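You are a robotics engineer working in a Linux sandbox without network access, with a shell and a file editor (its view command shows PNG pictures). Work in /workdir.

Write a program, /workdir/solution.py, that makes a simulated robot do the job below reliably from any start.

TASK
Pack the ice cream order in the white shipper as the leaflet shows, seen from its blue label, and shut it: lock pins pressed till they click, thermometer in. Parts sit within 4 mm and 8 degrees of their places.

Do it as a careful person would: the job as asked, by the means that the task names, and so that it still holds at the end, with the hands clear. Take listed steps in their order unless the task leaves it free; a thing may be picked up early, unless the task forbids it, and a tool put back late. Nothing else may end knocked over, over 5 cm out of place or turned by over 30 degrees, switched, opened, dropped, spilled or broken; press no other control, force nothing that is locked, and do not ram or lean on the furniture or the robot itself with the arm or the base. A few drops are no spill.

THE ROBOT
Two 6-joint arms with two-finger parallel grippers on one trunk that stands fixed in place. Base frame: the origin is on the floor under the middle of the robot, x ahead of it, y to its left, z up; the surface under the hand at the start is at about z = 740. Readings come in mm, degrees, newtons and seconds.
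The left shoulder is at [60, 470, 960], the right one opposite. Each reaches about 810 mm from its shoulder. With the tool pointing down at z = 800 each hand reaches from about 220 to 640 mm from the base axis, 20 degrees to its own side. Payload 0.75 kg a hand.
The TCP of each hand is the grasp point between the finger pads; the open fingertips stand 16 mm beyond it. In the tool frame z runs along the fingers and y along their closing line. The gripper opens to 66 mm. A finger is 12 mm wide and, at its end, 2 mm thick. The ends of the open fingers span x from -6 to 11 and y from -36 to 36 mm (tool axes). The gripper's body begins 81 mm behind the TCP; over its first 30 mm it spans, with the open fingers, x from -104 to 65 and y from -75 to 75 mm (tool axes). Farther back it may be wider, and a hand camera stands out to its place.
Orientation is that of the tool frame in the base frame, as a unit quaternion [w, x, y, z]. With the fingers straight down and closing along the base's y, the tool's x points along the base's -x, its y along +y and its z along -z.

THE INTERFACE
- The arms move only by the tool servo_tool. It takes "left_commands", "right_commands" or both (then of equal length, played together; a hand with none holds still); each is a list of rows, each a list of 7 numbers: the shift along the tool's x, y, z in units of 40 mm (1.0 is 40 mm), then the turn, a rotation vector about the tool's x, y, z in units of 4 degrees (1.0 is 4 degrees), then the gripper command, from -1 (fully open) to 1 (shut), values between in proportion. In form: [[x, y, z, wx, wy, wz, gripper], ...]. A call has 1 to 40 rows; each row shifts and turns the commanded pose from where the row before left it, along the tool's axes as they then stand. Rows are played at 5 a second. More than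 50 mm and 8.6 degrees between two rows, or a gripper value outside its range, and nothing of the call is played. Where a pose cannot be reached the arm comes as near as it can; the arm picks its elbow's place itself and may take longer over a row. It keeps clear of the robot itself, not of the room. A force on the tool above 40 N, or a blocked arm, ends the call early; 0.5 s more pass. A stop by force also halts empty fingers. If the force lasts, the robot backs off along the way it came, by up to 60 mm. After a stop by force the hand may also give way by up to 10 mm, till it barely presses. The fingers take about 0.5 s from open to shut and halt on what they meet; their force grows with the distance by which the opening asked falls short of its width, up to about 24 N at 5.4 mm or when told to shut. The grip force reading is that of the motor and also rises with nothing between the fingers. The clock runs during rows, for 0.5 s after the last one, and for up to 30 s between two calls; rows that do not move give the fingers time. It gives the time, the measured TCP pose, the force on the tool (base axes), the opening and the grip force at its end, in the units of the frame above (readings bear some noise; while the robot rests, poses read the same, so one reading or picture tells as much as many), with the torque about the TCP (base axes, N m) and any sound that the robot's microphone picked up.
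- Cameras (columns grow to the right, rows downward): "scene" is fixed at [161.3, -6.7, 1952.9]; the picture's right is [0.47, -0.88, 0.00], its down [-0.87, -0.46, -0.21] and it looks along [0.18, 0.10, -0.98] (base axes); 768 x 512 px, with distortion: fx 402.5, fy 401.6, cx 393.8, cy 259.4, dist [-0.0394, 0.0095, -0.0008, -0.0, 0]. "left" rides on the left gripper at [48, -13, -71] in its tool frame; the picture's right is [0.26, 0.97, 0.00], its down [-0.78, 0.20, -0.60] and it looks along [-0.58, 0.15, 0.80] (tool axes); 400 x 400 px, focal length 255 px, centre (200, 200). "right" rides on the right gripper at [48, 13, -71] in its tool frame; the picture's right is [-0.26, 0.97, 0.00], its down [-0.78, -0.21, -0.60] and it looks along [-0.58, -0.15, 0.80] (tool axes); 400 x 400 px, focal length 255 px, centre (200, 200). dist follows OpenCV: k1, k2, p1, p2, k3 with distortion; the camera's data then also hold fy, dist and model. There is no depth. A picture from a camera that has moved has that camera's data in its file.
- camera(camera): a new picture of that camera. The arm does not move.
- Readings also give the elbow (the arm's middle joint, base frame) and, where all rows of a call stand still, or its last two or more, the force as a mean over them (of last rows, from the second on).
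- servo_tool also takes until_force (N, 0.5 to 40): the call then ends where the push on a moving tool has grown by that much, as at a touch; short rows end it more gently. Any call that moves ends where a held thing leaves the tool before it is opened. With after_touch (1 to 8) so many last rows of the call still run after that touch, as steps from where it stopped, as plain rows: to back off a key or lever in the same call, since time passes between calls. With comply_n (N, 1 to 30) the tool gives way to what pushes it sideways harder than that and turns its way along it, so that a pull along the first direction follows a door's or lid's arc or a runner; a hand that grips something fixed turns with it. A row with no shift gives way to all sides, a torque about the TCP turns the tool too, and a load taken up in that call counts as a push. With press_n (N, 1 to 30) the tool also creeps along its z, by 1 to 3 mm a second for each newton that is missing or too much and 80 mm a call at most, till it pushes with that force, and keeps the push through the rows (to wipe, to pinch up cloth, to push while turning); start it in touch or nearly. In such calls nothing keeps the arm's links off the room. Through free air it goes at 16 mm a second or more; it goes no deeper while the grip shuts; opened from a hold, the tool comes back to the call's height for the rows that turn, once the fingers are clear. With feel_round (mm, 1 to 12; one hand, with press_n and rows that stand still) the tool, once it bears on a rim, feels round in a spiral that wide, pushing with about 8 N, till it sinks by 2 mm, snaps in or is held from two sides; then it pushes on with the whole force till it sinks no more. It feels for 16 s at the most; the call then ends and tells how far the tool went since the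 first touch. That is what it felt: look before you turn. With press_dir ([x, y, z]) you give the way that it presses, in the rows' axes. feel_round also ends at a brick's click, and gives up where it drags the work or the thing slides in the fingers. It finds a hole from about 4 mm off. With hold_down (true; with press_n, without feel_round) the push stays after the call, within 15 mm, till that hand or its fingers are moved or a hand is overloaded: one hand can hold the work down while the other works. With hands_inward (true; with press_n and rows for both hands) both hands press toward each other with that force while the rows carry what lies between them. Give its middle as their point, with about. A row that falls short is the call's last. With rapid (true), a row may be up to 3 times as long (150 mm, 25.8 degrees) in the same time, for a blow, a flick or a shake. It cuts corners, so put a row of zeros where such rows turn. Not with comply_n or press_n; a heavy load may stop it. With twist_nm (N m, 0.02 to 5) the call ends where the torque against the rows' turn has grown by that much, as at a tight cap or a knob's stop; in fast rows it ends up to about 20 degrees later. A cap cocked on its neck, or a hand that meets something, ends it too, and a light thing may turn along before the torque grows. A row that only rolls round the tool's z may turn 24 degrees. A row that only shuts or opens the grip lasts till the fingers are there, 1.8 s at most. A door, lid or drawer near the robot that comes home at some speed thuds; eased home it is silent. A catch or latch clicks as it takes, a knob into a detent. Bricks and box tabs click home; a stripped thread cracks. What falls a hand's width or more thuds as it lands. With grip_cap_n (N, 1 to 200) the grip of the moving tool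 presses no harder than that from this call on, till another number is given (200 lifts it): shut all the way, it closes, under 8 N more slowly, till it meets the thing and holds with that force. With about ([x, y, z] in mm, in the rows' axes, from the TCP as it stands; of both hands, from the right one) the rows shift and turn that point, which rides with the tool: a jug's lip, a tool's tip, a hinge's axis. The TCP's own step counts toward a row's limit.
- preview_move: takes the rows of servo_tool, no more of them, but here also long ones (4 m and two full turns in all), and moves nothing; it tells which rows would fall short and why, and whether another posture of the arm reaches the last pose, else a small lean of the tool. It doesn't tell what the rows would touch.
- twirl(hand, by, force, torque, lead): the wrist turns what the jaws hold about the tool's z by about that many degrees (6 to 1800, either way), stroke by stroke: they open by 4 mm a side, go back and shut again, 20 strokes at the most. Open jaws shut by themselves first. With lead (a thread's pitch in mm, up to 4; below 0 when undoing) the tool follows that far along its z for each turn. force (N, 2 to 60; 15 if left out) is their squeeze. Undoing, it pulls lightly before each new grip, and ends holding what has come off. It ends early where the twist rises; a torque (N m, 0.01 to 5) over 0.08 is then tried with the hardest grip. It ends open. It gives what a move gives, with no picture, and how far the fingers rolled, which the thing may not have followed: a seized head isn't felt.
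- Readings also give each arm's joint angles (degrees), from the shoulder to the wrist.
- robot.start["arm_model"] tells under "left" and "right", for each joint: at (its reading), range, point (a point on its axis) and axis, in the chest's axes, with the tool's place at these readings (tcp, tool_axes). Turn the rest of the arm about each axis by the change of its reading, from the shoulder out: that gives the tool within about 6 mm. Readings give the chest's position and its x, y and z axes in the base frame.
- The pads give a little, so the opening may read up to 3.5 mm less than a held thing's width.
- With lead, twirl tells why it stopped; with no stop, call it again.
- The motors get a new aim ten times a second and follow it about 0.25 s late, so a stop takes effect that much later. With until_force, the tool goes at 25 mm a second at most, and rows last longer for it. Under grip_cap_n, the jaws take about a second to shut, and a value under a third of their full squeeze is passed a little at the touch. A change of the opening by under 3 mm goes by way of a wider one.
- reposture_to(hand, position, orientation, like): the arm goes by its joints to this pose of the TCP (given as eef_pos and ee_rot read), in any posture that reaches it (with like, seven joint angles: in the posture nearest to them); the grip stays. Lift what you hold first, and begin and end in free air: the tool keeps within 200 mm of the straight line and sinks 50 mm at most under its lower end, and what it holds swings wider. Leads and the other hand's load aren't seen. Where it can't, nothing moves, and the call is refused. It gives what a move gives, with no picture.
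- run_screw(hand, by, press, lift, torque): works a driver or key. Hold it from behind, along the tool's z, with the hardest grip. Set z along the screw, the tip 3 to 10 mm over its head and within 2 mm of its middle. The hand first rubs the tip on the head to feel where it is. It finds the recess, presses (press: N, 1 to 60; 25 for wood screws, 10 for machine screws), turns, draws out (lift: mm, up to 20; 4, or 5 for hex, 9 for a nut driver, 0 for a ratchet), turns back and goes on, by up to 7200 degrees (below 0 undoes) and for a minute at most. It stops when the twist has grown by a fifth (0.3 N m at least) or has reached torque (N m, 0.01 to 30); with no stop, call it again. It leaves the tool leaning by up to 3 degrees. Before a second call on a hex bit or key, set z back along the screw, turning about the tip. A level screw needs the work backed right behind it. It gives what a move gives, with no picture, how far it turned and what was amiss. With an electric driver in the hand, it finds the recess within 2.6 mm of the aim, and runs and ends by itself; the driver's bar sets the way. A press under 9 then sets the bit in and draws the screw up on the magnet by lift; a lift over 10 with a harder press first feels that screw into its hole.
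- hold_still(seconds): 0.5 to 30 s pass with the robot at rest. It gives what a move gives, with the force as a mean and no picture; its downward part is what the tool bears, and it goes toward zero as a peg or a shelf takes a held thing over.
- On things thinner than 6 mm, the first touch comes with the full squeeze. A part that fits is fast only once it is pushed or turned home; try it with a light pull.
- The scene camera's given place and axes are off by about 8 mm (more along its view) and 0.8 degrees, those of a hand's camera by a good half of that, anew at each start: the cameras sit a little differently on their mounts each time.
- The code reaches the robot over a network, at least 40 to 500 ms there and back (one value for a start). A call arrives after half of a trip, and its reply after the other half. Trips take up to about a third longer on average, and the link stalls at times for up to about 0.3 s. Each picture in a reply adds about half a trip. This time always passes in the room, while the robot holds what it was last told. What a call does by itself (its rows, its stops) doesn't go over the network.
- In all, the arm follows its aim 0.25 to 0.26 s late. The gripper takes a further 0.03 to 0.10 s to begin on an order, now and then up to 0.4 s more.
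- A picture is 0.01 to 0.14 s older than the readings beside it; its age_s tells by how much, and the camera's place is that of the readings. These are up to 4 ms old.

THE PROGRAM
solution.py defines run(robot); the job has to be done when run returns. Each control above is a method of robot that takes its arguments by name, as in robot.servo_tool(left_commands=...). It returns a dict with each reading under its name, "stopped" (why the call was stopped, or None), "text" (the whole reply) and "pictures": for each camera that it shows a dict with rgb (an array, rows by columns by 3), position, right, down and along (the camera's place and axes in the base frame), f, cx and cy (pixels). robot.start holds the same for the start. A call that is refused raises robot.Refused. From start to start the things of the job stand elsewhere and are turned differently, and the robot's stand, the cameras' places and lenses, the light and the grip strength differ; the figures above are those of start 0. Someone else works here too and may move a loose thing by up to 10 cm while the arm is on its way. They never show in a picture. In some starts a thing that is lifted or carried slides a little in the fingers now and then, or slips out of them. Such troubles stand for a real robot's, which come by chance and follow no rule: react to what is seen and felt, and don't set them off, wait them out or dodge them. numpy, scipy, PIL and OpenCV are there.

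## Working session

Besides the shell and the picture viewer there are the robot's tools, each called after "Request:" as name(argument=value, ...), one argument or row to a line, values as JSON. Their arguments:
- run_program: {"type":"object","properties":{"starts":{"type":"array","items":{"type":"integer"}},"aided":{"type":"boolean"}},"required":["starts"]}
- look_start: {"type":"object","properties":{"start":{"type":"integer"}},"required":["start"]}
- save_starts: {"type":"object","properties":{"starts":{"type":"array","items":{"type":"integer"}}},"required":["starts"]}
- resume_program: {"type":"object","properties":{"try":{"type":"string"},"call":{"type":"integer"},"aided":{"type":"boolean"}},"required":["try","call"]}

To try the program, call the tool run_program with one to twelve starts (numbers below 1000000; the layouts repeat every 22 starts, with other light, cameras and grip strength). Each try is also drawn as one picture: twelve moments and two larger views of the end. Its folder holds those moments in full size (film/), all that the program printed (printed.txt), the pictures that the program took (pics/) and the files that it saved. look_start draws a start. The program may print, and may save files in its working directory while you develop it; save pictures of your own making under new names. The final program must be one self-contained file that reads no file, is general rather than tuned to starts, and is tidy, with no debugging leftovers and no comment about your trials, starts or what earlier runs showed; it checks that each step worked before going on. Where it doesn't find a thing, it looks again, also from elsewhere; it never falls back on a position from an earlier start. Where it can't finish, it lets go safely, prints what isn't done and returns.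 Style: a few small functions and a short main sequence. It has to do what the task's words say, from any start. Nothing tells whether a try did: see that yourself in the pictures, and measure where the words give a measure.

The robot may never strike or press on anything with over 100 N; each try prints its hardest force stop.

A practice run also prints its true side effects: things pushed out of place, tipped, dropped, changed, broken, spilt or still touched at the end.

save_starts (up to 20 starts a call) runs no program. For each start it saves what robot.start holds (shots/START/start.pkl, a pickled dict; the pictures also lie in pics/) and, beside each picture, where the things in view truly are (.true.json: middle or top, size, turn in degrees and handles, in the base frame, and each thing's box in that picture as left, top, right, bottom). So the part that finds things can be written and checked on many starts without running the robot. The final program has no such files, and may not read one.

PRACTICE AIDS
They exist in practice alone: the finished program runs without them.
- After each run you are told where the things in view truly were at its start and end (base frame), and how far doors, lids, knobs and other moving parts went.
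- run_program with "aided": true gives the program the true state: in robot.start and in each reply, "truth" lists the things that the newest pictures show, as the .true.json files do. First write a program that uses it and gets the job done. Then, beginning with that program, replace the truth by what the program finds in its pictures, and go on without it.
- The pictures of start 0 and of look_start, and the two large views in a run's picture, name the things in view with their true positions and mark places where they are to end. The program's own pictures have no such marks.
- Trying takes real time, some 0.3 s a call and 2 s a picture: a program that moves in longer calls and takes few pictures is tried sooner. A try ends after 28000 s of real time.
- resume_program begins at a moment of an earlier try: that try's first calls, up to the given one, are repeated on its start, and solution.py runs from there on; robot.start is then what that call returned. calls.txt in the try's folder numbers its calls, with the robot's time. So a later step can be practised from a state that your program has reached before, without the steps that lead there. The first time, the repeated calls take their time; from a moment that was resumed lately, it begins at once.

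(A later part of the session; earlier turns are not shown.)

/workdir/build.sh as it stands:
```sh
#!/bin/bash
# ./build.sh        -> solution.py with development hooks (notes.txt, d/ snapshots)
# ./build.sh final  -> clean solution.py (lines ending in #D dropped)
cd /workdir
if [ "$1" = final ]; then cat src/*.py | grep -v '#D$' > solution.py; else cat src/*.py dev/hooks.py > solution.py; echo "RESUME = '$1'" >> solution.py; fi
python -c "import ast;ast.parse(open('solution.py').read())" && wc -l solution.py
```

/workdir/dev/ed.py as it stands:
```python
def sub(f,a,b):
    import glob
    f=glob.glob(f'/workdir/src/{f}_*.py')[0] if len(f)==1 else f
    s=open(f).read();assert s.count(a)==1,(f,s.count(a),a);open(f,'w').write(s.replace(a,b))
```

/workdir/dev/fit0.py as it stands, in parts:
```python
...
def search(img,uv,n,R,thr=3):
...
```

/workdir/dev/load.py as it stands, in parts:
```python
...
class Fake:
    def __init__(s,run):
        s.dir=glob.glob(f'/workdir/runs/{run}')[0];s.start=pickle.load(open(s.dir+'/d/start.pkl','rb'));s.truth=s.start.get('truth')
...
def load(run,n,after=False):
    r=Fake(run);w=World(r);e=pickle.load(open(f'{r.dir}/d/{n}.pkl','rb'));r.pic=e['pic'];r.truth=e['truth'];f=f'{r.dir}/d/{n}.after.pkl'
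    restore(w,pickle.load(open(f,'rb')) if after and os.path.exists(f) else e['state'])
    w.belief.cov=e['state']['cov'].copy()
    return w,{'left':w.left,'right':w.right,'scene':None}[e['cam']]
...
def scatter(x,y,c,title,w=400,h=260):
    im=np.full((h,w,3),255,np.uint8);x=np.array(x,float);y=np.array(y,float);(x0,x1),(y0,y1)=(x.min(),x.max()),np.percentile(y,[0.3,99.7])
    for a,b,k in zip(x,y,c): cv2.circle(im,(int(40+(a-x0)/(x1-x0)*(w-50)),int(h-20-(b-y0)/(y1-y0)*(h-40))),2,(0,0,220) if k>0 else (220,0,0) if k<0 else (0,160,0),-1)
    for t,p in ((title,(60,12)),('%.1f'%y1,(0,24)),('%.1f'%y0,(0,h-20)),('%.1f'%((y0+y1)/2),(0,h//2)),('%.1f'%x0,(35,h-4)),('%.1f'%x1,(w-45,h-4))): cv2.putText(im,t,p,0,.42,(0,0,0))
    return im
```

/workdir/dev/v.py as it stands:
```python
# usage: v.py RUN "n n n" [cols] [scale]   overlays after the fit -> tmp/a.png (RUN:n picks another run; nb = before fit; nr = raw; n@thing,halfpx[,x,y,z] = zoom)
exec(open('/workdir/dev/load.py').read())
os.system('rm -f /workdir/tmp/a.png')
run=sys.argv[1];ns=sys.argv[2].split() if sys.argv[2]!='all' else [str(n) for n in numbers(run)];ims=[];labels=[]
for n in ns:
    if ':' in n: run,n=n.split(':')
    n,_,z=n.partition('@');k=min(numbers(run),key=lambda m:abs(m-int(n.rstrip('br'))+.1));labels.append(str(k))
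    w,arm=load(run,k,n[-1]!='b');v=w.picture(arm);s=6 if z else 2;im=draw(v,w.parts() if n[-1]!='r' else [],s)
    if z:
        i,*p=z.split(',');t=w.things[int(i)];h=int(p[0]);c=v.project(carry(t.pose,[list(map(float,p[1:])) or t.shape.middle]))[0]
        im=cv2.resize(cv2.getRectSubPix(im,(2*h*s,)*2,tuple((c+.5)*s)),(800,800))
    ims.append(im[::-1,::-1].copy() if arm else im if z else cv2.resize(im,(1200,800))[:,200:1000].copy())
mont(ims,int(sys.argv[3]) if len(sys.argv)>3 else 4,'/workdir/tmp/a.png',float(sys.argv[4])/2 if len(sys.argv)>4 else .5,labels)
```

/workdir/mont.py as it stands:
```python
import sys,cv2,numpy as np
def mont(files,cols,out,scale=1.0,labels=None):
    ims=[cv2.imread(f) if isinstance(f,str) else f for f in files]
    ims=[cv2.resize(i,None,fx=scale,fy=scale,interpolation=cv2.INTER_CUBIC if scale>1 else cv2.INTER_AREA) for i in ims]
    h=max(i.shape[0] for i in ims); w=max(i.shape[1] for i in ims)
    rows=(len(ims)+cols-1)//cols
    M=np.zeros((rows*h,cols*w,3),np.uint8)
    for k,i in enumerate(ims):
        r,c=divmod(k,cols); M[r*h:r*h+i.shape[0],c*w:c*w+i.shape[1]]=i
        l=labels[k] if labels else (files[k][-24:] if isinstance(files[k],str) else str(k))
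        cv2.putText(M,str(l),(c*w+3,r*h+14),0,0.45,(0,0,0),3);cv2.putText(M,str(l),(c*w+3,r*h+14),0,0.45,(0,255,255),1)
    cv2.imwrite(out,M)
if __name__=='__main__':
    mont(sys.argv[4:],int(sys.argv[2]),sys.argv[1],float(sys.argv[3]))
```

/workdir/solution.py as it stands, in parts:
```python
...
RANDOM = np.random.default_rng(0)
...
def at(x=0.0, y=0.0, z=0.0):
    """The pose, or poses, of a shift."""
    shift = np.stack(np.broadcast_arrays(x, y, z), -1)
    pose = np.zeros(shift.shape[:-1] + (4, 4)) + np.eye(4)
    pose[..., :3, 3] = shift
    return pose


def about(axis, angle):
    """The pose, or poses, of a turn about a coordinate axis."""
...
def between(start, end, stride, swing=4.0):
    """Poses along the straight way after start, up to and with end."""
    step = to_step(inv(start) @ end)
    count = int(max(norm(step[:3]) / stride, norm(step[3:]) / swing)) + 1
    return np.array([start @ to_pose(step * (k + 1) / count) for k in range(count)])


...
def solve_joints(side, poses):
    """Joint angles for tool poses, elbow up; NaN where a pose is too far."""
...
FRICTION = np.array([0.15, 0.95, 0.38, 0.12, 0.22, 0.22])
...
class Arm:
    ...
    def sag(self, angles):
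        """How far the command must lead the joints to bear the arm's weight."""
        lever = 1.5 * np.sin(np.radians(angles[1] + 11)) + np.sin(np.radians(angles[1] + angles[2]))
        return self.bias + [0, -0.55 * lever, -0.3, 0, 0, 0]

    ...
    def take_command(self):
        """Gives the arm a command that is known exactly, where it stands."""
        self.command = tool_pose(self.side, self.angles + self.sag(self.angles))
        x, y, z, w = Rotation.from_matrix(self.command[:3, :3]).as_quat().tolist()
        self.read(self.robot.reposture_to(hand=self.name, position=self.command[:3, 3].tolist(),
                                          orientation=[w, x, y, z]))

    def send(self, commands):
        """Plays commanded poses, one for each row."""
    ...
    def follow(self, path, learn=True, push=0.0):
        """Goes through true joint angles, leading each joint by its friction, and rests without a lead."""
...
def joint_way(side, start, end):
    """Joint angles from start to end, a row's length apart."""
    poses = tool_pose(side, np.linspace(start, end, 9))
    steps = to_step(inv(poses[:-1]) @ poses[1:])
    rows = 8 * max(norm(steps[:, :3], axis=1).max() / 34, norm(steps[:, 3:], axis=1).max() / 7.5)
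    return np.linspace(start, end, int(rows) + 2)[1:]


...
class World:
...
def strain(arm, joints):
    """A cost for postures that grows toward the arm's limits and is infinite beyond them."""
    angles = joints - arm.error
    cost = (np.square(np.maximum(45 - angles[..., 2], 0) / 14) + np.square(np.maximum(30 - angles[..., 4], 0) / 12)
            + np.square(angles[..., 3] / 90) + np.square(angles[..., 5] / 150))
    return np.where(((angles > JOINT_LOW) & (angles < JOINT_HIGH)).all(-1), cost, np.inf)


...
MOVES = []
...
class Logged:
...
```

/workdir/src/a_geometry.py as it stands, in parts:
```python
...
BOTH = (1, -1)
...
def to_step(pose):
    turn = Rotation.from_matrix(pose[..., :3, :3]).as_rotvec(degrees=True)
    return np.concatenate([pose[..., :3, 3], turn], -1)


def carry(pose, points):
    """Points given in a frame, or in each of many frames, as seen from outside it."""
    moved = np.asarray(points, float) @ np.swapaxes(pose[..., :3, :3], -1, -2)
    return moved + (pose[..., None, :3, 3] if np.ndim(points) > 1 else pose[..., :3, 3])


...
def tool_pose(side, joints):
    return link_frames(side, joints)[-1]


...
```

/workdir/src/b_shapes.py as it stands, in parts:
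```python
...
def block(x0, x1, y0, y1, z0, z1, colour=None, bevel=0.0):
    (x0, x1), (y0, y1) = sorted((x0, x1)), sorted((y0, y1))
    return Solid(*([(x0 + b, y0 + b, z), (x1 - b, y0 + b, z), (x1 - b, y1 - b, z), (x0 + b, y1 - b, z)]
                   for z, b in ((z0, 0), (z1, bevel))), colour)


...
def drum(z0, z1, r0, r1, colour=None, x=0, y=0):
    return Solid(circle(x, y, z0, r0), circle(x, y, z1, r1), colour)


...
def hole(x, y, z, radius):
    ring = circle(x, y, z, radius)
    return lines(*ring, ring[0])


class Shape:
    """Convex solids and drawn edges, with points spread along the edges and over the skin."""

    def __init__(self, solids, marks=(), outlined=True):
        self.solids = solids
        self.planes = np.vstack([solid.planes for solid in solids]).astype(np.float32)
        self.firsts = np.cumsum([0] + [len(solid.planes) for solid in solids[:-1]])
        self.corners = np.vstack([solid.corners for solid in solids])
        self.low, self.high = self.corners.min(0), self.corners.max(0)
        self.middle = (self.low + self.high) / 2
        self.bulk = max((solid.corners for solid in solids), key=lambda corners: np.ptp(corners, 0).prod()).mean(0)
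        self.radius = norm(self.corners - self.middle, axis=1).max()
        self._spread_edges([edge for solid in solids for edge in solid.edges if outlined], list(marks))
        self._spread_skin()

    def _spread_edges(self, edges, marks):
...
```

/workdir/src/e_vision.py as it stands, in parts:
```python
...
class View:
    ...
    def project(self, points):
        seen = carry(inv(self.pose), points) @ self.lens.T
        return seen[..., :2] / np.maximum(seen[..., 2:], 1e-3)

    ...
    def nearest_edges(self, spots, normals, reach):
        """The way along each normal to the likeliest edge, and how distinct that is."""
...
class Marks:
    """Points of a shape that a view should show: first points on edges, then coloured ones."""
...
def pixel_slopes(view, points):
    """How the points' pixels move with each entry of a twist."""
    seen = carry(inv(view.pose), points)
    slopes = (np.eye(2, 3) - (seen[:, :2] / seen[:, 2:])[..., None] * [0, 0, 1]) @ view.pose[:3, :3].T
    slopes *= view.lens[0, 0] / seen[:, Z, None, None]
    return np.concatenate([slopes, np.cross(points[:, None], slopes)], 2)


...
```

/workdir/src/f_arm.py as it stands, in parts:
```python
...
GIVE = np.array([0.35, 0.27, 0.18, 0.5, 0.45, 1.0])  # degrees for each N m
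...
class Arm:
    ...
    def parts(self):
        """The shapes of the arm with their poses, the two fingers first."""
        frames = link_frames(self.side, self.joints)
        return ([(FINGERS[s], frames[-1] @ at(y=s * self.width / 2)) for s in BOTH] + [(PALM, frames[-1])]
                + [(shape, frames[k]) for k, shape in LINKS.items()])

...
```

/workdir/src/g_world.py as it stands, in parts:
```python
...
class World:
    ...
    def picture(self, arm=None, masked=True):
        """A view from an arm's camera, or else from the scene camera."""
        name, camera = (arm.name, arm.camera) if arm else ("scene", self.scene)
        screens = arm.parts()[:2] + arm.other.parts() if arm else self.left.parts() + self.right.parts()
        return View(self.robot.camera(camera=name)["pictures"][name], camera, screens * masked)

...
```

View /workdir/tmp/a.png

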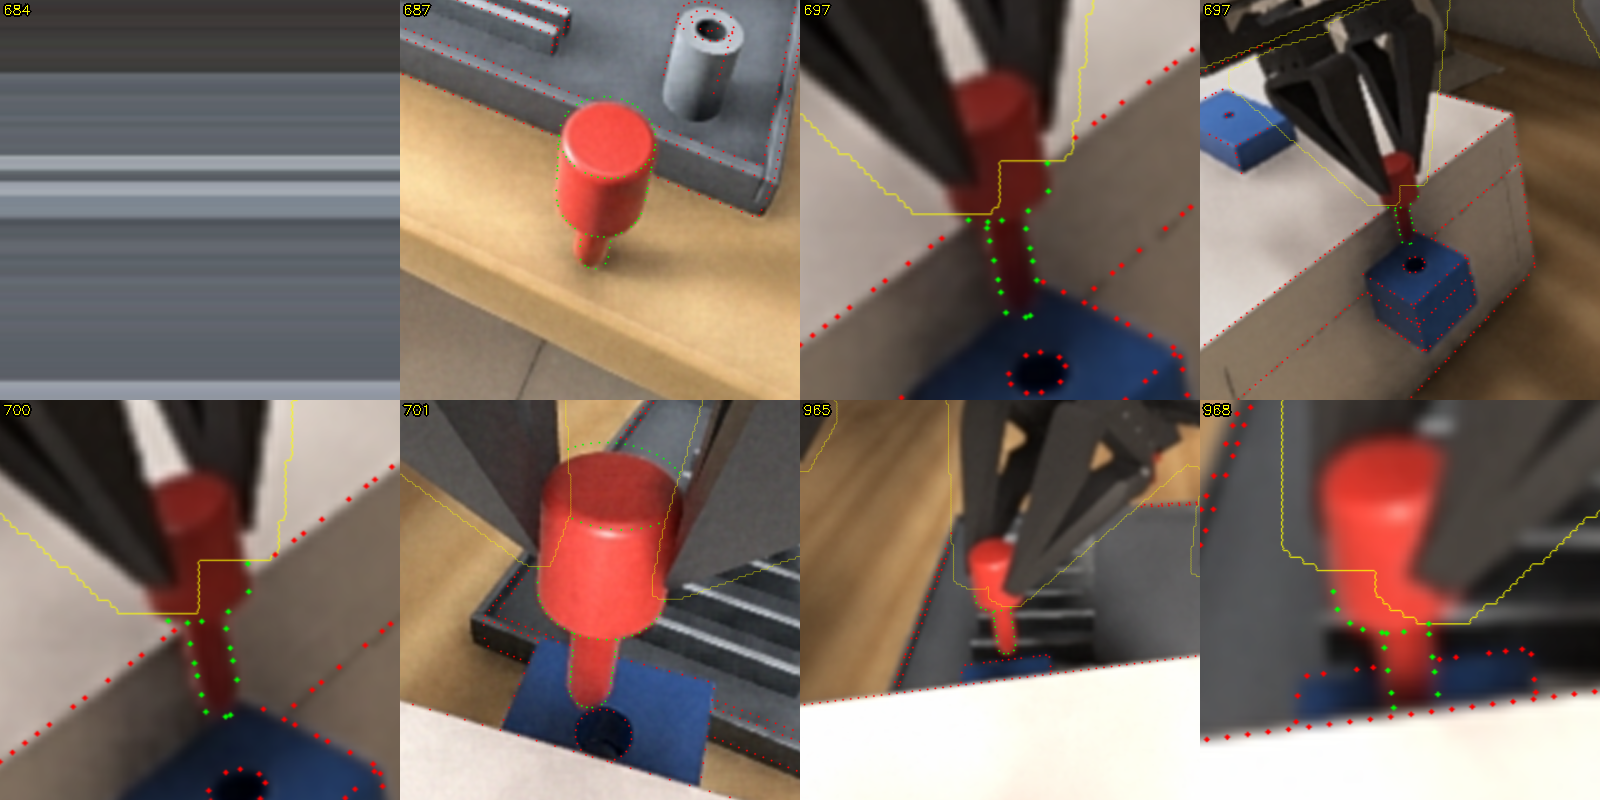

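```bash
cd /workdir
cat > dev/e8.py <<'E'
def run(robot):
    robot = Logged(robot); world = World(robot); robot.world = world
    arm = world.left if robot.start['left_eef_pos'][0] % 2 < 5 else world.right; arm.take_command(); LOG = []; last = {}
    read = arm.read
    def spy(r): last.update(r); read(r)
    arm.read = spy
    def go(path):
        q0 = arm.angles.copy(); arm.follow(path, False); m = MOVES[-1]
        LOG.append((q0, m[3], arm.angles.copy(), m[5], solve_joints(1, arm.command), np.r_[last['left_contact_force'], last['left_wrist_torque']]))
    for k in range(9):
        while True:
            P = at(RANDOM.uniform(300, 720), RANDOM.uniform(200, 600), 930) @ about(Z, RANDOM.uniform(-90, 90)) @ about(Y, 180 - RANDOM.uniform(-10, 40))
            q = solve_joints(1, P)
            if np.isfinite(strain(arm, q)) and q[2] > 38 and (q[2] < 70 or k % 3 == 0): break
        go(joint_way(1, arm.angles, q))
        for dz in (-10, -20, -29, -38, -37, -38, -20, -20, -29):
            go(solve_joints(1, between(arm.pose, at(*RANDOM.normal(0, 1, 2), dz) @ P, 3.5)))
    pickle.dump(LOG, open('log.pkl', 'wb'))
E
./build.sh >/dev/null; cat dev/e8.py >> solution.py
```

```text
(no output)
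```

Request:
run_program(
  starts=[5,12],
  aided=true,
)

```text
start 5: the program ran to its end; ended at 194 s after 91 calls; force stops 0; side effects: none; picture: runs/022_start5/film.png
truly, at the start (base frame, mm): insulated shipper middle [590.0, 214.0, 788.0], turned -92.0 degrees; shipper lid middle [509.0, 544.0, 768.0], turned 0.0 degrees; slim ice brick middle [599.0, -40.0, 789.0], turned 0.0 degrees; slim ice brick middle [599.0, -90.0, 789.0], turned 0.0 degrees; slim ice brick middle [599.0, -140.0, 789.0], turned 0.0 degrees; slim ice brick middle [599.0, -190.0, 789.0], turned 0.0 degrees; strawberry ice cream cup middle [391.0, -115.0, 774.0], turned -90.0 degrees; strawberry ice cream cup middle [469.0, -190.0, 774.0], turned -115.0 degrees; chocolate ice cream cup middle [381.0, -314.0, 766.0], turned 72.0 degrees; chocolate ice cream cup middle [571.0, -293.0, 766.0], turned 65.0 degrees; pistachio ice cream cup middle [391.0, -40.0, 774.0], turned -40.0 degrees; pistachio ice cream cup middle [469.0, -115.0, 774.0], turned -65.0 degrees; long card divider middle [406.0, 240.0, 768.0], turned -90.0 degrees; short card divider middle [364.0, 318.0, 768.0], turned -90.0 degrees; short card divider middle [364.0, 162.0, 768.0], turned -90.0 degrees; dial thermometer middle [306.0, 399.0, 769.0], turned -163.0 degrees
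truly, at the end (base frame, mm): insulated shipper middle [590.0, 214.0, 788.0], turned -92.0 degrees; shipper lid middle [509.0, 544.0, 768.0], turned 0.0 degrees; slim ice brick middle [599.0, -40.0, 789.0], turned 0.0 degrees; slim ice brick middle [599.0, -90.0, 789.0], turned 0.0 degrees; slim ice brick middle [599.0, -140.0, 789.0], turned 0.0 degrees; slim ice brick middle [599.0, -190.0, 789.0], turned 0.0 degrees; strawberry ice cream cup middle [391.0, -115.0, 774.0], turned -90.0 degrees; strawberry ice cream cup middle [469.0, -190.0, 774.0], turned -115.0 degrees; chocolate ice cream cup middle [381.0, -314.0, 766.0], turned 72.0 degrees; chocolate ice cream cup middle [571.0, -293.0, 766.0], turned 65.0 degrees; pistachio ice cream cup middle [391.0, -40.0, 774.0], turned -40.0 degrees; pistachio ice cream cup middle [469.0, -115.0, 774.0], turned -65.0 degrees; long card divider middle [406.0, 240.0, 768.0], turned -90.0 degrees; short card divider middle [364.0, 318.0, 768.0], turned -90.0 degrees; short card divider middle [364.0, 162.0, 768.0], turned -90.0 degrees; dial thermometer middle [306.0, 399.0, 769.0], turned -163.0 degrees

start 12: the program ran to its end; ended at 183 s after 91 calls; force stops 0; side effects: none; picture: runs/022_start12/film.png
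truly, at the start (base frame, mm): insulated shipper middle [590.0, 318.0, 788.0], turned -93.0 degrees; shipper lid middle [522.0, 734.0, 768.0], turned -4.0 degrees; slim ice brick middle [599.0, 60.0, 789.0], turned 0.0 degrees; slim ice brick middle [599.0, 10.0, 789.0], turned 0.0 degrees; slim ice brick middle [599.0, -40.0, 789.0], turned 0.0 degrees; slim ice brick middle [599.0, -90.0, 789.0], turned 0.0 degrees; strawberry ice cream cup middle [391.0, -15.0, 774.0], turned -90.0 degrees; strawberry ice cream cup middle [469.0, -90.0, 774.0], turned -115.0 degrees; chocolate ice cream cup middle [391.0, -90.0, 774.0], turned -65.0 degrees; chocolate ice cream cup middle [564.0, -222.0, 766.0], turned -60.0 degrees; pistachio ice cream cup middle [391.0, 60.0, 774.0], turned -40.0 degrees; pistachio ice cream cup middle [469.0, -15.0, 774.0], turned -65.0 degrees; long card divider middle [406.0, 340.0, 768.0], turned -90.0 degrees; short card divider middle [364.0, 418.0, 768.0], turned -90.0 degrees; short card divider middle [364.0, 262.0, 768.0], turned -90.0 degrees; dial thermometer middle [497.0, 587.0, 769.0], turned -122.0 degrees
truly, at the end (base frame, mm): insulated shipper middle [590.0, 318.0, 788.0], turned -93.0 degrees; shipper lid middle [522.0, 734.0, 768.0], turned -4.0 degrees; slim ice brick middle [599.0, 60.0, 789.0], turned 0.0 degrees; slim ice brick middle [599.0, 10.0, 789.0], turned 0.0 degrees; slim ice brick middle [599.0, -40.0, 789.0], turned 0.0 degrees; slim ice brick middle [599.0, -90.0, 789.0], turned 0.0 degrees; strawberry ice cream cup middle [391.0, -15.0, 774.0], turned -90.0 degrees; strawberry ice cream cup middle [469.0, -90.0, 774.0], turned -115.0 degrees; chocolate ice cream cup middle [391.0, -90.0, 774.0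], turned -65.0 degrees; chocolate ice cream cup middle [564.0, -222.0, 766.0], turned -60.0 degrees; pistachio ice cream cup middle [391.0, 60.0, 774.0], turned -40.0 degrees; pistachio ice cream cup middle [469.0, -15.0, 774.0], turned -65.0 degrees; long card divider middle [406.0, 340.0, 768.0], turned -90.0 degrees; short card divider middle [364.0, 418.0, 768.0], turned -90.0 degrees; short card divider middle [364.0, 262.0, 768.0], turned -90.0 degrees; dial thermometer middle [497.0, 587.0, 769.0], turned -122.0 degrees
```

```bash
cd /workdir && cat > dev/m4.py <<'E'
exec(open('/workdir/dev/load.py').read())
def jac(side,q):
    P=tool_pose(side,q);return (to_step(at(*-P[:3,3])@tool_pose(side,q+0.01*np.eye(6))@inv(P)@at(*P[:3,3]))/0.01).T
for run in sys.argv[1:]:
  L=pickle.load(open(f'runs/{run}/log.pkl','rb'))
  for q0,want,got,ways,cmd,W in L[:30]:
    J=jac(1,got);tau=J[:3].T@W[:3]*57.3/1000+J[3:].T@W[3:]
    print(want[1:3].round(),ways[1:3],'err',(got-want)[[1,2,4]],'sag',(cmd-got+GIVE*tau),W[:3])
E
python dev/m4.py 022_start12 | head -32
```

```text
[ -4. 123.] [-1.  1.] err [ 0.3  -0.19  0.13] sag [-0.02 -0.89 -0.22  0.25 -0.24  0.1 ] [ 1.6 -1.1  0.3]
[ -3. 124.] [1. 1.] err [ 0.36 -0.06 -0.12] sag [-0.03 -0.91 -0.2   0.16  0.12 -0.16] [-0.3  0.  -0.6]
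[ -2. 125.] [1. 1.] err [ 0.39 -0.18  0.11] sag [ 0.1  -0.98 -0.19 -0.06 -0.21  0.14] [ 0.3 -1.6 -0.3]
[ -1. 126.] [1. 1.] err [ 0.45 -0.1   0.02] sag [ 0.02 -1.17 -0.54  0.21 -0.38  0.  ] [ 3.6 -3.4  0.7]
[ -0. 127.] [1. 1.] err [ 0.51 -0.23  0.1 ] sag [ 0.02 -1.02 -0.16  0.07 -0.23  0.1 ] [ 1.9 -1.6 -1.1]
[ -0. 127.] [-1.  1.] err [ 0.6  -0.22  0.1 ] sag [-0.11 -1.28 -0.24  0.35 -0.26 -0.27] [ 1.6 -1.3  0.6]
[ -0. 127.] [-1.  1.] err [ 0.42 -0.19  0.01] sag [-0.15 -1.07 -0.3   0.37 -0.22 -0.12] [ 2.6 -1.3  0.2]
[ -2. 125.] [-1. -1.] err [0.26 0.24 0.04] sag [-0.07 -0.66 -0.33 -0.19  0.09  0.02] [-1.2  1.5 -2. ]
[ -2. 125.] [-1. -1.] err [ 0.1  -0.02 -0.03] sag [-0.05 -0.7  -0.44  0.26 -0.16 -0.02] [ 2.3 -1.9  0. ]
[ -1. 126.] [1. 1.] err [ 0.01  0.23 -0.09] sag [-0.11 -0.56 -0.46 -0.04  0.13 -0.04] [-0.5  0.8 -0.6]
[34. 66.] [ 1. -1.] err [-0.27  0.84 -0.3 ] sag [ 0.14 -0.7  -0.92  0.12  0.6  -0.02] [-3.7 -1.5 -1.1]
[34. 67.] [1. 1.] err [ 0.09 -0.09  0.3 ] sag [ 0.11 -1.    0.02  0.11 -0.01 -0.12] [-3.5 -1.2 -1.4]
[35. 68.] [1. 1.] err [ 0.11 -0.06  0.15] sag [-0.04 -1.11 -0.15  0.14 -0.06 -0.07] [-1.  -0.1 -0.8]
[35. 70.] [-1.  1.] err [ 0.07  0.42 -0.37] sag [-0.07 -1.53 -1.13  0.3  -0.18 -0.04] [6.7 1.5 1.9]
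[35. 70.] [1. 1.] err [-0.12  0.48 -0.05] sag [ 0.33 -0.66 -0.45 -0.09  0.45  0.11] [-4.3 -2.1 -2. ]
[36. 70.] [ 1. -1.] err [-0.    0.17  0.04] sag [ 0.12 -1.27 -0.55 -0.1  -0.08  0.24] [0.7 0.1 1. ]
[35. 70.] [-1.  1.] err [ 0.09  0.64 -0.46] sag [-0.12 -1.34 -1.2   0.17  0.02 -0.26] [4.8 1.8 0.2]
[35. 68.] [-1. -1.] err [ 0.53  0.49 -0.19] sag [ 0.11 -1.5  -0.68  0.11  0.29 -0.01] [-1. -1. -1.]
[34. 69.] [-1.  1.] err [ 0.63  0.25 -0.11] sag [ 0.17 -1.61 -0.4   0.09  0.27  0.17] [-2.1 -1.1 -1. ]
[35. 69.] [1. 1.] err [ 0.28 -0.12  0.14] sag [-0.03 -1.65 -0.52  0.19 -0.6   0.05] [5.9 1.2 1.4]
[39. 56.] [ 1. -1.] err [-0.05  0.57 -0.24] sag [ 0.12 -1.32 -1.06 -0.03 -0.04  0.02] [ 3.7 -0.4  1.3]
[39. 58.] [1. 1.] err [ 0.05  0.71 -0.07] sag [ 0.08 -0.89 -0.74 -0.1   0.42 -0.07] [-3.8 -0.3 -2. ]
[40. 59.] [1. 1.] err [ 0.2  -0.33  0.42] sag [-0.04 -1.23  0.26 -0.06 -0.07  0.  ] [-4.8  0.8 -0.9]
[40. 59.] [1. 1.] err [-0.01  0.23 -0.02] sag [ 0.12 -1.16 -0.49 -0.18  0.1  -0.05] [-1.  -0.2  0. ]
[40. 61.] [1. 1.] err [0.02 0.1  0.  ] sag [-0.1  -1.35 -0.7  -0.16 -0.53  0.31] [6.6 1.2 0.4]
[40. 61.] [ 1. -1.] err [-0.13  0.45 -0.02] sag [ 0.16 -1.07 -0.62 -0.14  0.32  0.35] [-3.2 -0.3  0.5]
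[41. 60.] [ 1. -1.] err [-0.17  0.61 -0.1 ] sag [ 0.12 -0.65 -0.48  0.07  0.72  0.12] [-7.6 -0.5 -1.8]
[40. 58.] [-1. -1.] err [0.43 0.09 0.15] sag [-0.   -1.32 -0.15 -0.22  0.11 -0.01] [-3.8  0.1 -2. ]
[40. 59.] [-1.  1.] err [0.67 0.09 0.05] sag [-0.01 -1.31  0.02  0.02  0.38 -0.16] [-5.8  0.  -3.5]
[40. 60.] [-1.  1.] err [ 0.27  0.02 -0.02] sag [ 0.1  -1.7  -0.67 -0.14 -0.54  0.17] [7.  0.1 1.2]
```

```bash
cd /workdir && cat > dev/e8.py <<'E'
def run(robot):
    robot = Logged(robot); world = World(robot); robot.world = world
    arm = world.left; arm.take_command()
    P = tool_pose(1, [10, 33, 56, 0, 71, 0.])
    for tag, hold, relax in (('A', 0, 0), ('B', 2, 1), ('C', 6, 1), ('A', 0, 0)):
        arm.follow(joint_way(1, arm.angles, solve_joints(1, at(z=15) @ P)), False)
        z = 0; out = []
        for dz in (0, 9, 9, 2, 9, 2, 2, 9, 1, 1, 9, 5):
            qs = solve_joints(1, at(z=z - np.linspace(0, dz, int(dz / 3.5) + 2)[1:]) @ P); z -= dz
            cmds = [q + arm.sag(q) + FRICTION * [0, 1, 1, 0, -1, 0] for q in qs]
            cmds += [cmds[-1]] * hold + [qs[-1] + arm.sag(qs[-1])] * relax
            arm.send(tool_pose(1, cmds)); out.append(np.r_[(tool_pose(1, arm.angles) - tool_pose(1, qs[-1]))[[0, 2], 3], (arm.angles - qs[-1])[[1, 2, 4]]])
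        print(tag); print(np.array(out).T)
E
./build.sh >/dev/null; cat dev/e8.py >> solution.py
```

```text
(no output)
```

Request:
run_program(
  starts=[12],
  aided=true,
)

```text
start 12: the program ran to its end; ended at 85 s after 53 calls; force stops 0; side effects: none; picture: runs/023_start12/film.png
truly, at the start (base frame, mm): insulated shipper middle [590.0, 318.0, 788.0], turned -93.0 degrees; shipper lid middle [522.0, 734.0, 768.0], turned -4.0 degrees; slim ice brick middle [599.0, 60.0, 789.0], turned 0.0 degrees; slim ice brick middle [599.0, 10.0, 789.0], turned 0.0 degrees; slim ice brick middle [599.0, -40.0, 789.0], turned 0.0 degrees; slim ice brick middle [599.0, -90.0, 789.0], turned 0.0 degrees; strawberry ice cream cup middle [391.0, -15.0, 774.0], turned -90.0 degrees; strawberry ice cream cup middle [469.0, -90.0, 774.0], turned -115.0 degrees; chocolate ice cream cup middle [391.0, -90.0, 774.0], turned -65.0 degrees; chocolate ice cream cup middle [564.0, -222.0, 766.0], turned -60.0 degrees; pistachio ice cream cup middle [391.0, 60.0, 774.0], turned -40.0 degrees; pistachio ice cream cup middle [469.0, -15.0, 774.0], turned -65.0 degrees; long card divider middle [406.0, 340.0, 768.0], turned -90.0 degrees; short card divider middle [364.0, 418.0, 768.0], turned -90.0 degrees; short card divider middle [364.0, 262.0, 768.0], turned -90.0 degrees; dial thermometer middle [497.0, 587.0, 769.0], turned -122.0 degrees
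truly, at the end (base frame, mm): insulated shipper middle [590.0, 318.0, 788.0], turned -93.0 degrees; shipper lid middle [522.0, 734.0, 768.0], turned -4.0 degrees; slim ice brick middle [599.0, 60.0, 789.0], turned 0.0 degrees; slim ice brick middle [599.0, 10.0, 789.0], turned 0.0 degrees; slim ice brick middle [599.0, -40.0, 789.0], turned 0.0 degrees; slim ice brick middle [599.0, -90.0, 789.0], turned 0.0 degrees; strawberry ice cream cup middle [391.0, -15.0, 774.0], turned -90.0 degrees; strawberry ice cream cup middle [469.0, -90.0, 774.0], turned -115.0 degrees; chocolate ice cream cup middle [391.0, -90.0, 774.0], turned -65.0 degrees; chocolate ice cream cup middle [564.0, -222.0, 766.0], turned -60.0 degrees; pistachio ice cream cup middle [391.0, 60.0, 774.0], turned -40.0 degrees; pistachio ice cream cup middle [469.0, -15.0, 774.0], turned -65.0 degrees; long card divider middle [406.0, 340.0, 768.0], turned -90.0 degrees; short card divider middle [364.0, 418.0, 768.0], turned -90.0 degrees; short card divider middle [364.0, 262.0, 768.0], turned -90.0 degrees; dial thermometer middle [497.0, 587.0, 769.0], turned -122.0 degrees
A
[[-0.16 -0.05  0.1   0.62  0.14  0.33  0.61  0.15 -0.07 -0.07  0.75  0.12]
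 [-6.15 -6.94 -7.34 -5.84 -5.84 -5.53 -3.83 -3.55 -3.94 -3.44 -0.55 -1.75]
 [ 0.59  0.62  0.67  0.65  0.61  0.6   0.57  0.37  0.39  0.36  0.32  0.26]
 [-0.01  0.09  0.1  -0.12 -0.07 -0.09 -0.34 -0.03  0.   -0.05 -0.48 -0.17]
 [ 0.2   0.02 -0.07  0.    0.07  0.01  0.21 -0.01  0.01  0.07  0.32  0.13]]
B
[[ -0.54   0.98   0.62  -0.03  -0.37   0.11   0.82  -1.07  -0.67   0.45   0.04  -0.55]
 [-11.14  -7.15  -7.64  -8.43  -7.95  -5.65  -5.74  -6.84  -4.34  -3.15  -3.03  -1.14]
 [  0.9    0.97   1.     0.95   0.87   0.83   0.81   0.61   0.6    0.59   0.35   0.2 ]
 [  0.31  -0.5   -0.45  -0.25  -0.21  -0.55  -0.44   0.06  -0.38  -0.54  -0.1   -0.2 ]
 [ -0.     0.36   0.37   0.35   0.37   0.6    0.24   0.26   0.62   0.49   0.08   0.36]]
C
[[ 0.36 -0.26  0.25  0.24  0.95  0.02 -0.77 -0.87 -0.35 -0.57 -0.07  0.27]
 [-6.95 -5.84 -7.44 -6.05 -4.15 -6.15 -6.44 -5.75 -4.53 -4.14 -2.23 -0.94]
 [ 0.87  0.89  0.95  0.91  0.87  0.82  0.76  0.57  0.61  0.55  0.37  0.48]
 [-0.38 -0.66 -0.43 -0.61 -0.86 -0.44 -0.3  -0.07 -0.35 -0.34 -0.3  -0.77]
 [ 0.43  0.89  0.49  0.64  0.69  0.52  0.58  0.34  0.53  0.59  0.38  0.79]]
A
[[ 1.24  0.88  0.75  1.44  1.13  0.15  0.23  1.13  0.97  0.86  1.12  0.94]
 [-8.64 -9.95 -9.74 -7.75 -7.94 -9.83 -9.56 -5.04 -4.94 -4.93 -2.65 -0.55]
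 [ 1.13  1.19  1.19  1.17  1.11  1.1   1.07  0.87  0.85  0.86  0.64  0.45]
 [-0.49 -0.38 -0.42 -0.73 -0.59 -0.25 -0.24 -0.68 -0.66 -0.69 -0.69 -0.74]
 [ 0.3   0.27  0.3   0.43  0.34  0.24  0.18  0.43  0.45  0.5   0.44  0.58]]
```

```bash
cd /workdir && cat > dev/m2.py <<'E'
exec(open('/workdir/dev/load.py').read())
rows=[]
for i,run in enumerate(sys.argv[1:]):
    M=[m for m in pickle.load(open(f'runs/{run}/d/moves.pkl','rb')) if m[0]==1 and m[1]]
    start,want,got,ways,sag,fr=(np.array([m[k] for m in M]) for k in range(2,8))
    lag=got-want-sag-ways*fr;n=range(len(M))
    s=lag[:,1]+.5*(lag[:,2]+ways[:,2]*.38)
    d=ways[:,1]>0
    rows.append(np.hstack([scatter(got[:,1],s,ways[:,1],run+' shoulder lag v angle',800,280),scatter(np.log10(abs(want-start)[d,1]+.01),s[d],(got[d,1]>30)*2-1,'down: v log travel',400,280),scatter(np.arange(len(M))[d],s[d],(got[d,1]>30)*2-1,'down: v time',400,280)]))
cv2.imwrite('tmp/a.png',np.vstack(rows))
E
python dev/m2.py 017_start12 017_start5 017_start4
```

```text
(no output)
```

View /workdir/tmp/a.png

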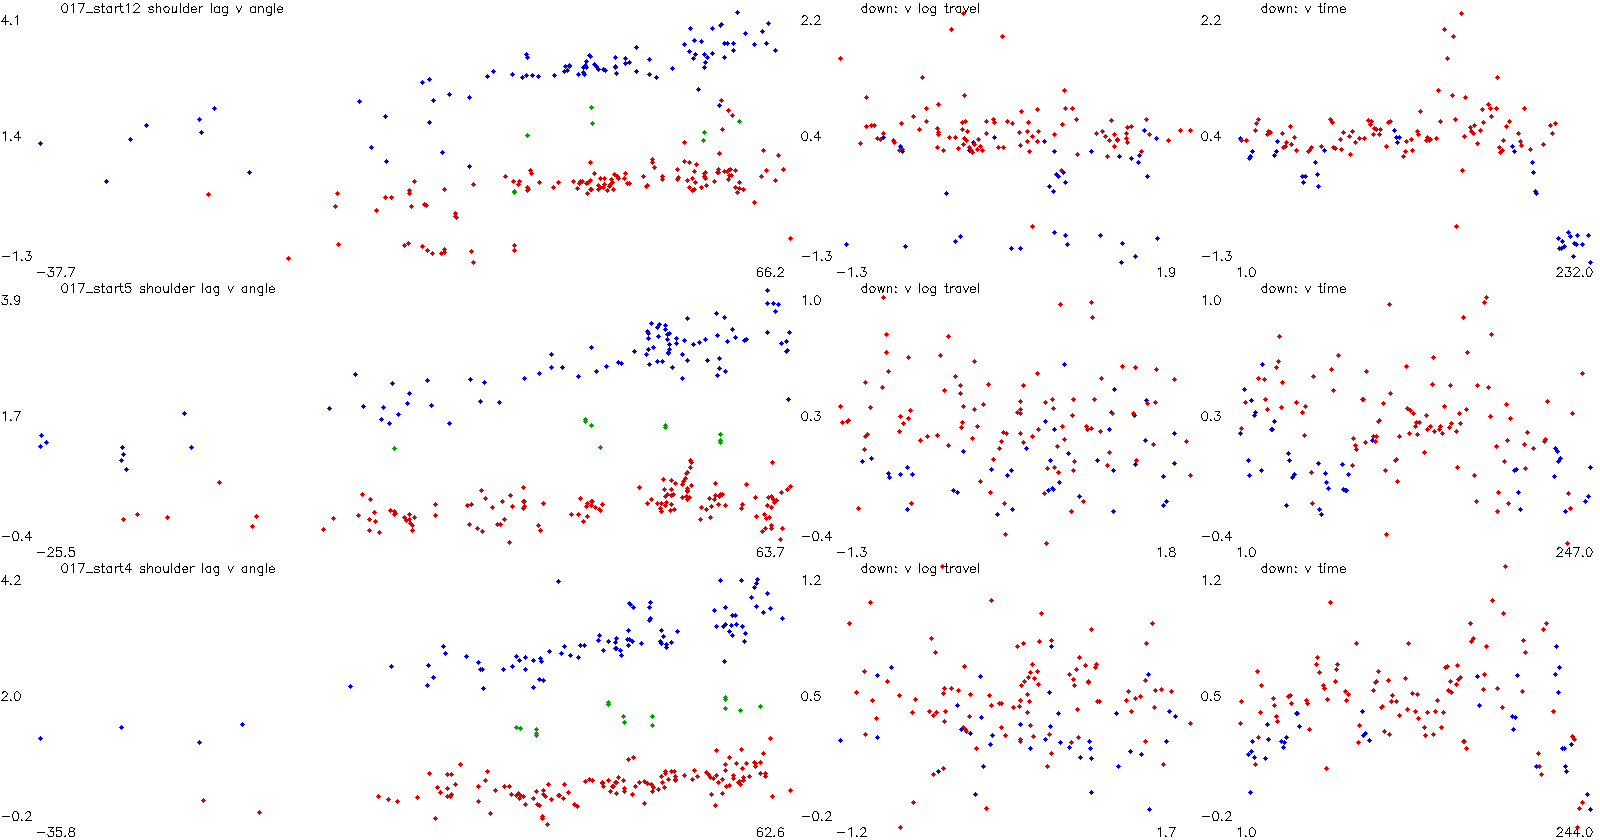

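```bash
cd /workdir && python - <<'E'
import sys; sys.path.insert(0,'dev')
from ed import sub
sub('b','''    def __init__(self, solids, marks=(), outlined=True):''','''    def __init__(self, solids, marks=(), outlined=True, rounding=0.0):''')
sub('b','''if outlined], list(marks))
''','''if outlined], list(marks))
        self.points -= rounding * self.sharp[:, None] * self.sides.sum(1) * (1 - self.sides.prod(1).sum(1))[:, None]
''')
E
cat > dev/shapefit.py <<'E'
# usage: shapefit.py which   : multi-view fit of shape parameters on saved pictures
exec(open('/workdir/dev/load.py').read())
import scipy.sparse as sp, scipy.sparse.linalg as sl
def rack(p):
    s=[block(-p['hx'],p['hx'],-p['hy'],p['hy'],0,p['fl'])];w=p['w'];m=[]
    for t in BOTH: s+=[block(t*p['hx'],t*(p['hx']-w),-p['hy'],p['hy'],p['fl'],p['top']),block(-p['hx']+w,p['hx']-w,t*p['hy'],t*(p['hy']-w),p['fl'],p['top'])]
    if 'r' in p:
        for x,y,h in ((-20,22,p['l1']),(-98,-20,p['l2']),(58,-20,p['l2'])): s+=[block(x-h,x+h,y+p['ri']*t,y+p['ro']*t,p['fl'],p['rt']) for t in BOTH]
        for x,y,z,r,h in ((p['x1'],p['y1'],p['z1'],p['r'],p['h']),(p['x2'],p['y2'],p['z1'],p['r'],p['h']),(p['x3'],p['y3'],p['z3'],p['r3'],p['h3'])): s.append(drum(p['fl'],z,r,r,x=x,y=y));m+=hole(x,y,z,h)
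    return Shape(s,m)
MODELS=dict(
 pin=((17,18),dict(rt=2.3,zt=4.1,rs=3.6,z0=26.1,z1=46.2,r=10.01,ro=.3),lambda p:Shape([drum(0,p['zt'],p['rt'],p['rs']),drum(p['zt'],p['z0'],p['rs'],p['rs']),drum(p['z0'],p['z1'],p['r'],p['r'])],rounding=p['ro'])),
 cup=(range(11,17),dict(r0=22.5,r1=26,z0=44.1,z1=52,r=27,ro=.3),lambda p:Shape([drum(0,p['z0'],p['r0'],p['r1']),drum(p['z0'],p['z1'],p['r'],p['r'])],rounding=p['ro'])),
 th=((19,),dict(rs=2.5,z0=45.1,z1=59.5,r=19,ro=.3),lambda p:Shape([drum(0,p['z0'],p['rs'],p['rs']),drum(p['z0'],p['z1'],p['r'],p['r'])],rounding=p['ro'])),
 rack=((2,),dict(hx=180.1,hy=47.6,fl=8,top=16.3,w=3.5,l1=60.1,l2=50.1,ri=2.5,ro=6.3,rt=17.1,x1=106,y1=23,x2=151,y2=-19,z1=35,r=9,h=4.2,x3=-152,y3=25,z3=54,r3=8,h3=3.1),rack),
 tray=((3,),dict(hx=166.6,hy=111.7,fl=8,top=16.3,w=3.5),rack))
idx,P,make=MODELS[sys.argv[1]];P.update(eval(sys.argv[2]) if len(sys.argv)>2 else {});obs=[];groups={}
for run in os.environ.get('RUNS','017_start0 017_start4 017_start5 017_start12 017_start16').split():
    ok={}
    for l in open(f'runs/{run}/notes.txt'):
        if ' look ' in l:
            for i in idx:
                import re
                if re.search(r'[a-z]%d:(\d+)'%i,l) and (i==3 or not re.search(r'[a-z]%d:\d+!'%i,l)): ok.setdefault(int(l[1:].split()[0]),[]).append(i)
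    ns=[n for n in ok if n>30];ns=ns[::len(ns)//45+1]
    for n in ns:
        w,arm=load(run,n,True)
        if not arm: continue
        v=w.picture(arm)
        for i in ok[n]:
            t=w.things[i]
            if t.parent in w.arms or abs(t.pose[2,2])<.99 or norm(t.middle-v.pose[:3,3])>(330 if i<4 else 260): continue
            pose=t.pose if i<4 else at(*t.middle)@about(Y,0 if t.pose[2,2]>0 else 180)@at(*-t.shape.middle)
            key=(run,i,*np.round(t.middle/25)) if i>3 else (run,n)
            obs.append((v,groups.setdefault(key,(len(groups),pose)),w.parts(t)))
print(len(obs),len(groups));K=len(P);N=K+4*len(groups)+3*len(obs);x=np.zeros(N);x[:K]=list(P.values());x0=x.copy()
sig=np.r_[[2]*K,[2,2,.7,.3]*len(groups),[.4]*3*len(obs)]
for reach in (4,3,3,2,2,1.5):
    S=make(dict(zip(P,x)));D=[]
    for k in range(K):
        T=make(dict(zip(P,x[:K]+1e-3*np.eye(K)[k])));d=(T.points[cKDTree(T.points).query(S.points)[1]]-S.points)/1e-3;D.append(d*(norm(d,axis=1)<5)[:,None])
    D=np.stack(D,-1);tree=cKDTree(S.points);H=np.diag(1/sig**2);b=(x0-x)/sig**2;R=[]
    for j,(v,(g,pose),scr) in enumerate(obs):
        a=K+4*g;c=K+4*len(groups)+3*j;pose=pose@at(*x[a:a+3]+x[c:c+3])@about(Z,x[a+3]);m=Marks(v,S,pose,scr,900)
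        if m.count<8: continue
        loc=m.points[:m.count];pts=carry(pose,loc);off,dis=v.nearest_edges(v.project(pts),m.normals,reach)
        s=np.einsum('ij,ijk->ik',m.normals,pixel_slopes(v,pts))[:,:3]@pose[:3,:3]
        J=np.c_[np.einsum('ij,ijk->ik',s,D[tree.query(loc)[1]]),s,np.radians(s[:,1]*loc[:,0]-s[:,0]*loc[:,1]),s];cols=np.r_[:K,a:a+4,c:c+3]
        W=dis*np.where(m.crowded,.1,1)/(1+(off*2/reach)**2);H[np.ix_(cols,cols)]+=J.T*W@J;b[cols]+=J.T@(W*off);R.append((abs(off)<.9)&(dis>0))
    x+=np.linalg.solve(H,b)
print(np.concatenate(R).mean().round(2),{k:round(float(v),2) for k,v in zip(P,x)},'dz',x[K+2:K+4*len(groups):4].mean().round(2))
E
(python dev/shapefit.py pin; python dev/shapefit.py cup; python dev/shapefit.py th) 2>&1 | head -20 & (python dev/shapefit.py rack; python dev/shapefit.py tray) 2>&1 | head -20; wait
```

```text
52 16
0.96 {'rt': 2.34, 'zt': 4.16, 'rs': 3.66, 'z0': 26.1, 'z1': 46.2, 'r': 9.88, 'ro': 0.3} dz 0.0
151 67
0.86 {'r0': 21.98, 'r1': 26.64, 'z0': 44.03, 'z1': 52.0, 'r': 27.11, 'ro': 0.3} dz -0.0
18 4
0.86 {'rs': 2.57, 'z0': 45.1, 'z1': 59.5, 'r': 18.86, 'ro': 0.3} dz 0.0
67 67
0.94 {'hx': 179.83, 'hy': 47.38, 'fl': 8.0, 'top': 16.02, 'w': 3.48, 'l1': 59.77, 'l2': 49.77, 'ri': 2.82, 'ro': 6.46, 'rt': 17.26, 'x1': 105.19, 'y1': 20.13, 'x2': 152.31, 'y2': -21.85, 'z1': 35.6, 'r': 9.02, 'h': 4.25, 'x3': -151.76, 'y3': 25.21, 'z3': 53.93, 'r3': 8.11, 'h3': 3.3} dz 0.39
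83 83
0.67 {'hx': 166.28, 'hy': 111.87, 'fl': 8.0, 'top': 17.21, 'w': 2.19} dz -0.03
```

```bash
cd /workdir && sed -i 's/^    x+=np.linalg.solve(H,b)/    x+=np.linalg.solve(H,b);print(x[:K][:9],np.sqrt(np.diag(inv(H)))[:K][:9],abs(D).max((0,1))[:9]) if os.environ.get("V") else 0/' dev/shapefit.py; V=1 python dev/shapefit.py pin "dict(z1=47,ro=0.05,z0=25.6)" | head -20
```

```text
52 16
[ 2.56  4.59  3.67 25.78 47.12  9.88  0.2 ] [0.13 0.55 0.04 0.21 0.2  0.03 0.04] [0.98 0.97 1.   1.   1.   1.   1.  ]
[ 2.56  4.44  3.68 25.6  47.    9.87  0.05] [0.19 0.68 0.04 2.   2.   0.03 2.  ] [0.94 0.97 1.01 1.   1.   1.   1.  ]
[ 2.44  4.15  3.68 26.24 47.2   9.85  0.23] [0.11 0.52 0.04 0.19 0.19 0.03 0.03] [0.98 0.97 1.   1.   1.   1.   1.  ]
[ 2.45  4.41  3.68 25.6  47.    9.87  0.05] [0.23 0.68 0.04 2.   2.   0.03 2.  ] [0.93 0.97 1.   1.   1.   1.   1.  ]
[ 2.35  4.18  3.66 26.22 47.07  9.85  0.19] [0.12 0.51 0.04 0.21 0.2  0.03 0.03] [0.98 0.97 1.01 1.   1.   1.   1.  ]
[ 2.44  4.4   3.66 25.6  47.    9.87  0.05] [0.24 0.67 0.04 2.   2.   0.03 2.  ] [0.94 0.97 1.   1.   1.   1.   1.  ]
0.97 {'rt': 2.44, 'zt': 4.4, 'rs': 3.66, 'z0': 25.6, 'z1': 47.0, 'r': 9.87, 'ro': 0.05} dz 0.0
```

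```bash
cd /workdir && python - <<'E'
import sys; sys.path.insert(0,'dev')
from ed import sub
sub('b','''        self.solids = solids
''','''        self.solids, self.rounding = solids, rounding
''')
sub('e','(shape, pose, -0.15)','(shape, pose, -0.15 - shape.rounding)')
E
(python dev/shapefit.py pin; python dev/shapefit.py cup; python dev/shapefit.py th) 2>&1 | head -20 & (for s in 0 4 5 12; do RUNS=017_start$s python dev/shapefit.py cup;  RUNS=017_start$s python dev/shapefit.py tray "dict(w=3,top=18)"; done) 2>&1 | grep '{' | head -20; wait
```

```text
52 16
0.86 {'rt': 2.09, 'zt': 4.09, 'rs': 3.67, 'z0': 27.03, 'z1': 47.03, 'r': 9.86, 'ro': 0.19} dz 0.1
151 67
0.82 {'r0': 22.12, 'r1': 26.1, 'z0': 41.66, 'z1': 52.12, 'r': 27.11, 'ro': 0.1} dz 0.05
18 4
0.83 {'rs': 2.52, 'z0': 43.52, 'z1': 57.36, 'r': 18.92, 'ro': 0.16} dz 0.32
0.87 {'r0': 22.11, 'r1': 25.95, 'z0': 41.33, 'z1': 51.78, 'r': 27.21, 'ro': 0.14} dz 0.13
0.67 {'hx': 165.04, 'hy': 110.77, 'fl': 8.0, 'top': 19.08, 'w': 2.04} dz -0.24
0.81 {'r0': 22.4, 'r1': 26.07, 'z0': 41.89, 'z1': 52.12, 'r': 26.94, 'ro': -0.0} dz -0.11
0.73 {'hx': 165.83, 'hy': 111.73, 'fl': 8.0, 'top': 18.02, 'w': 1.51} dz -0.07
0.8 {'r0': 22.11, 'r1': 26.17, 'z0': 41.92, 'z1': 51.95, 'r': 26.99, 'ro': -0.05} dz -0.0
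0.72 {'hx': 165.76, 'hy': 110.7, 'fl': 8.0, 'top': 18.39, 'w': 0.61} dz -0.05
0.81 {'r0': 21.94, 'r1': 26.26, 'z0': 41.88, 'z1': 52.62, 'r': 27.12, 'ro': 0.17} dz 0.03
0.65 {'hx': 167.66, 'hy': 112.2, 'fl': 8.0, 'top': 16.87, 'w': 2.6} dz 0.03
```

```bash
cd /workdir && python dev/v.py 017_start0 "807 640" 2 2
```

```text
(no output)
```

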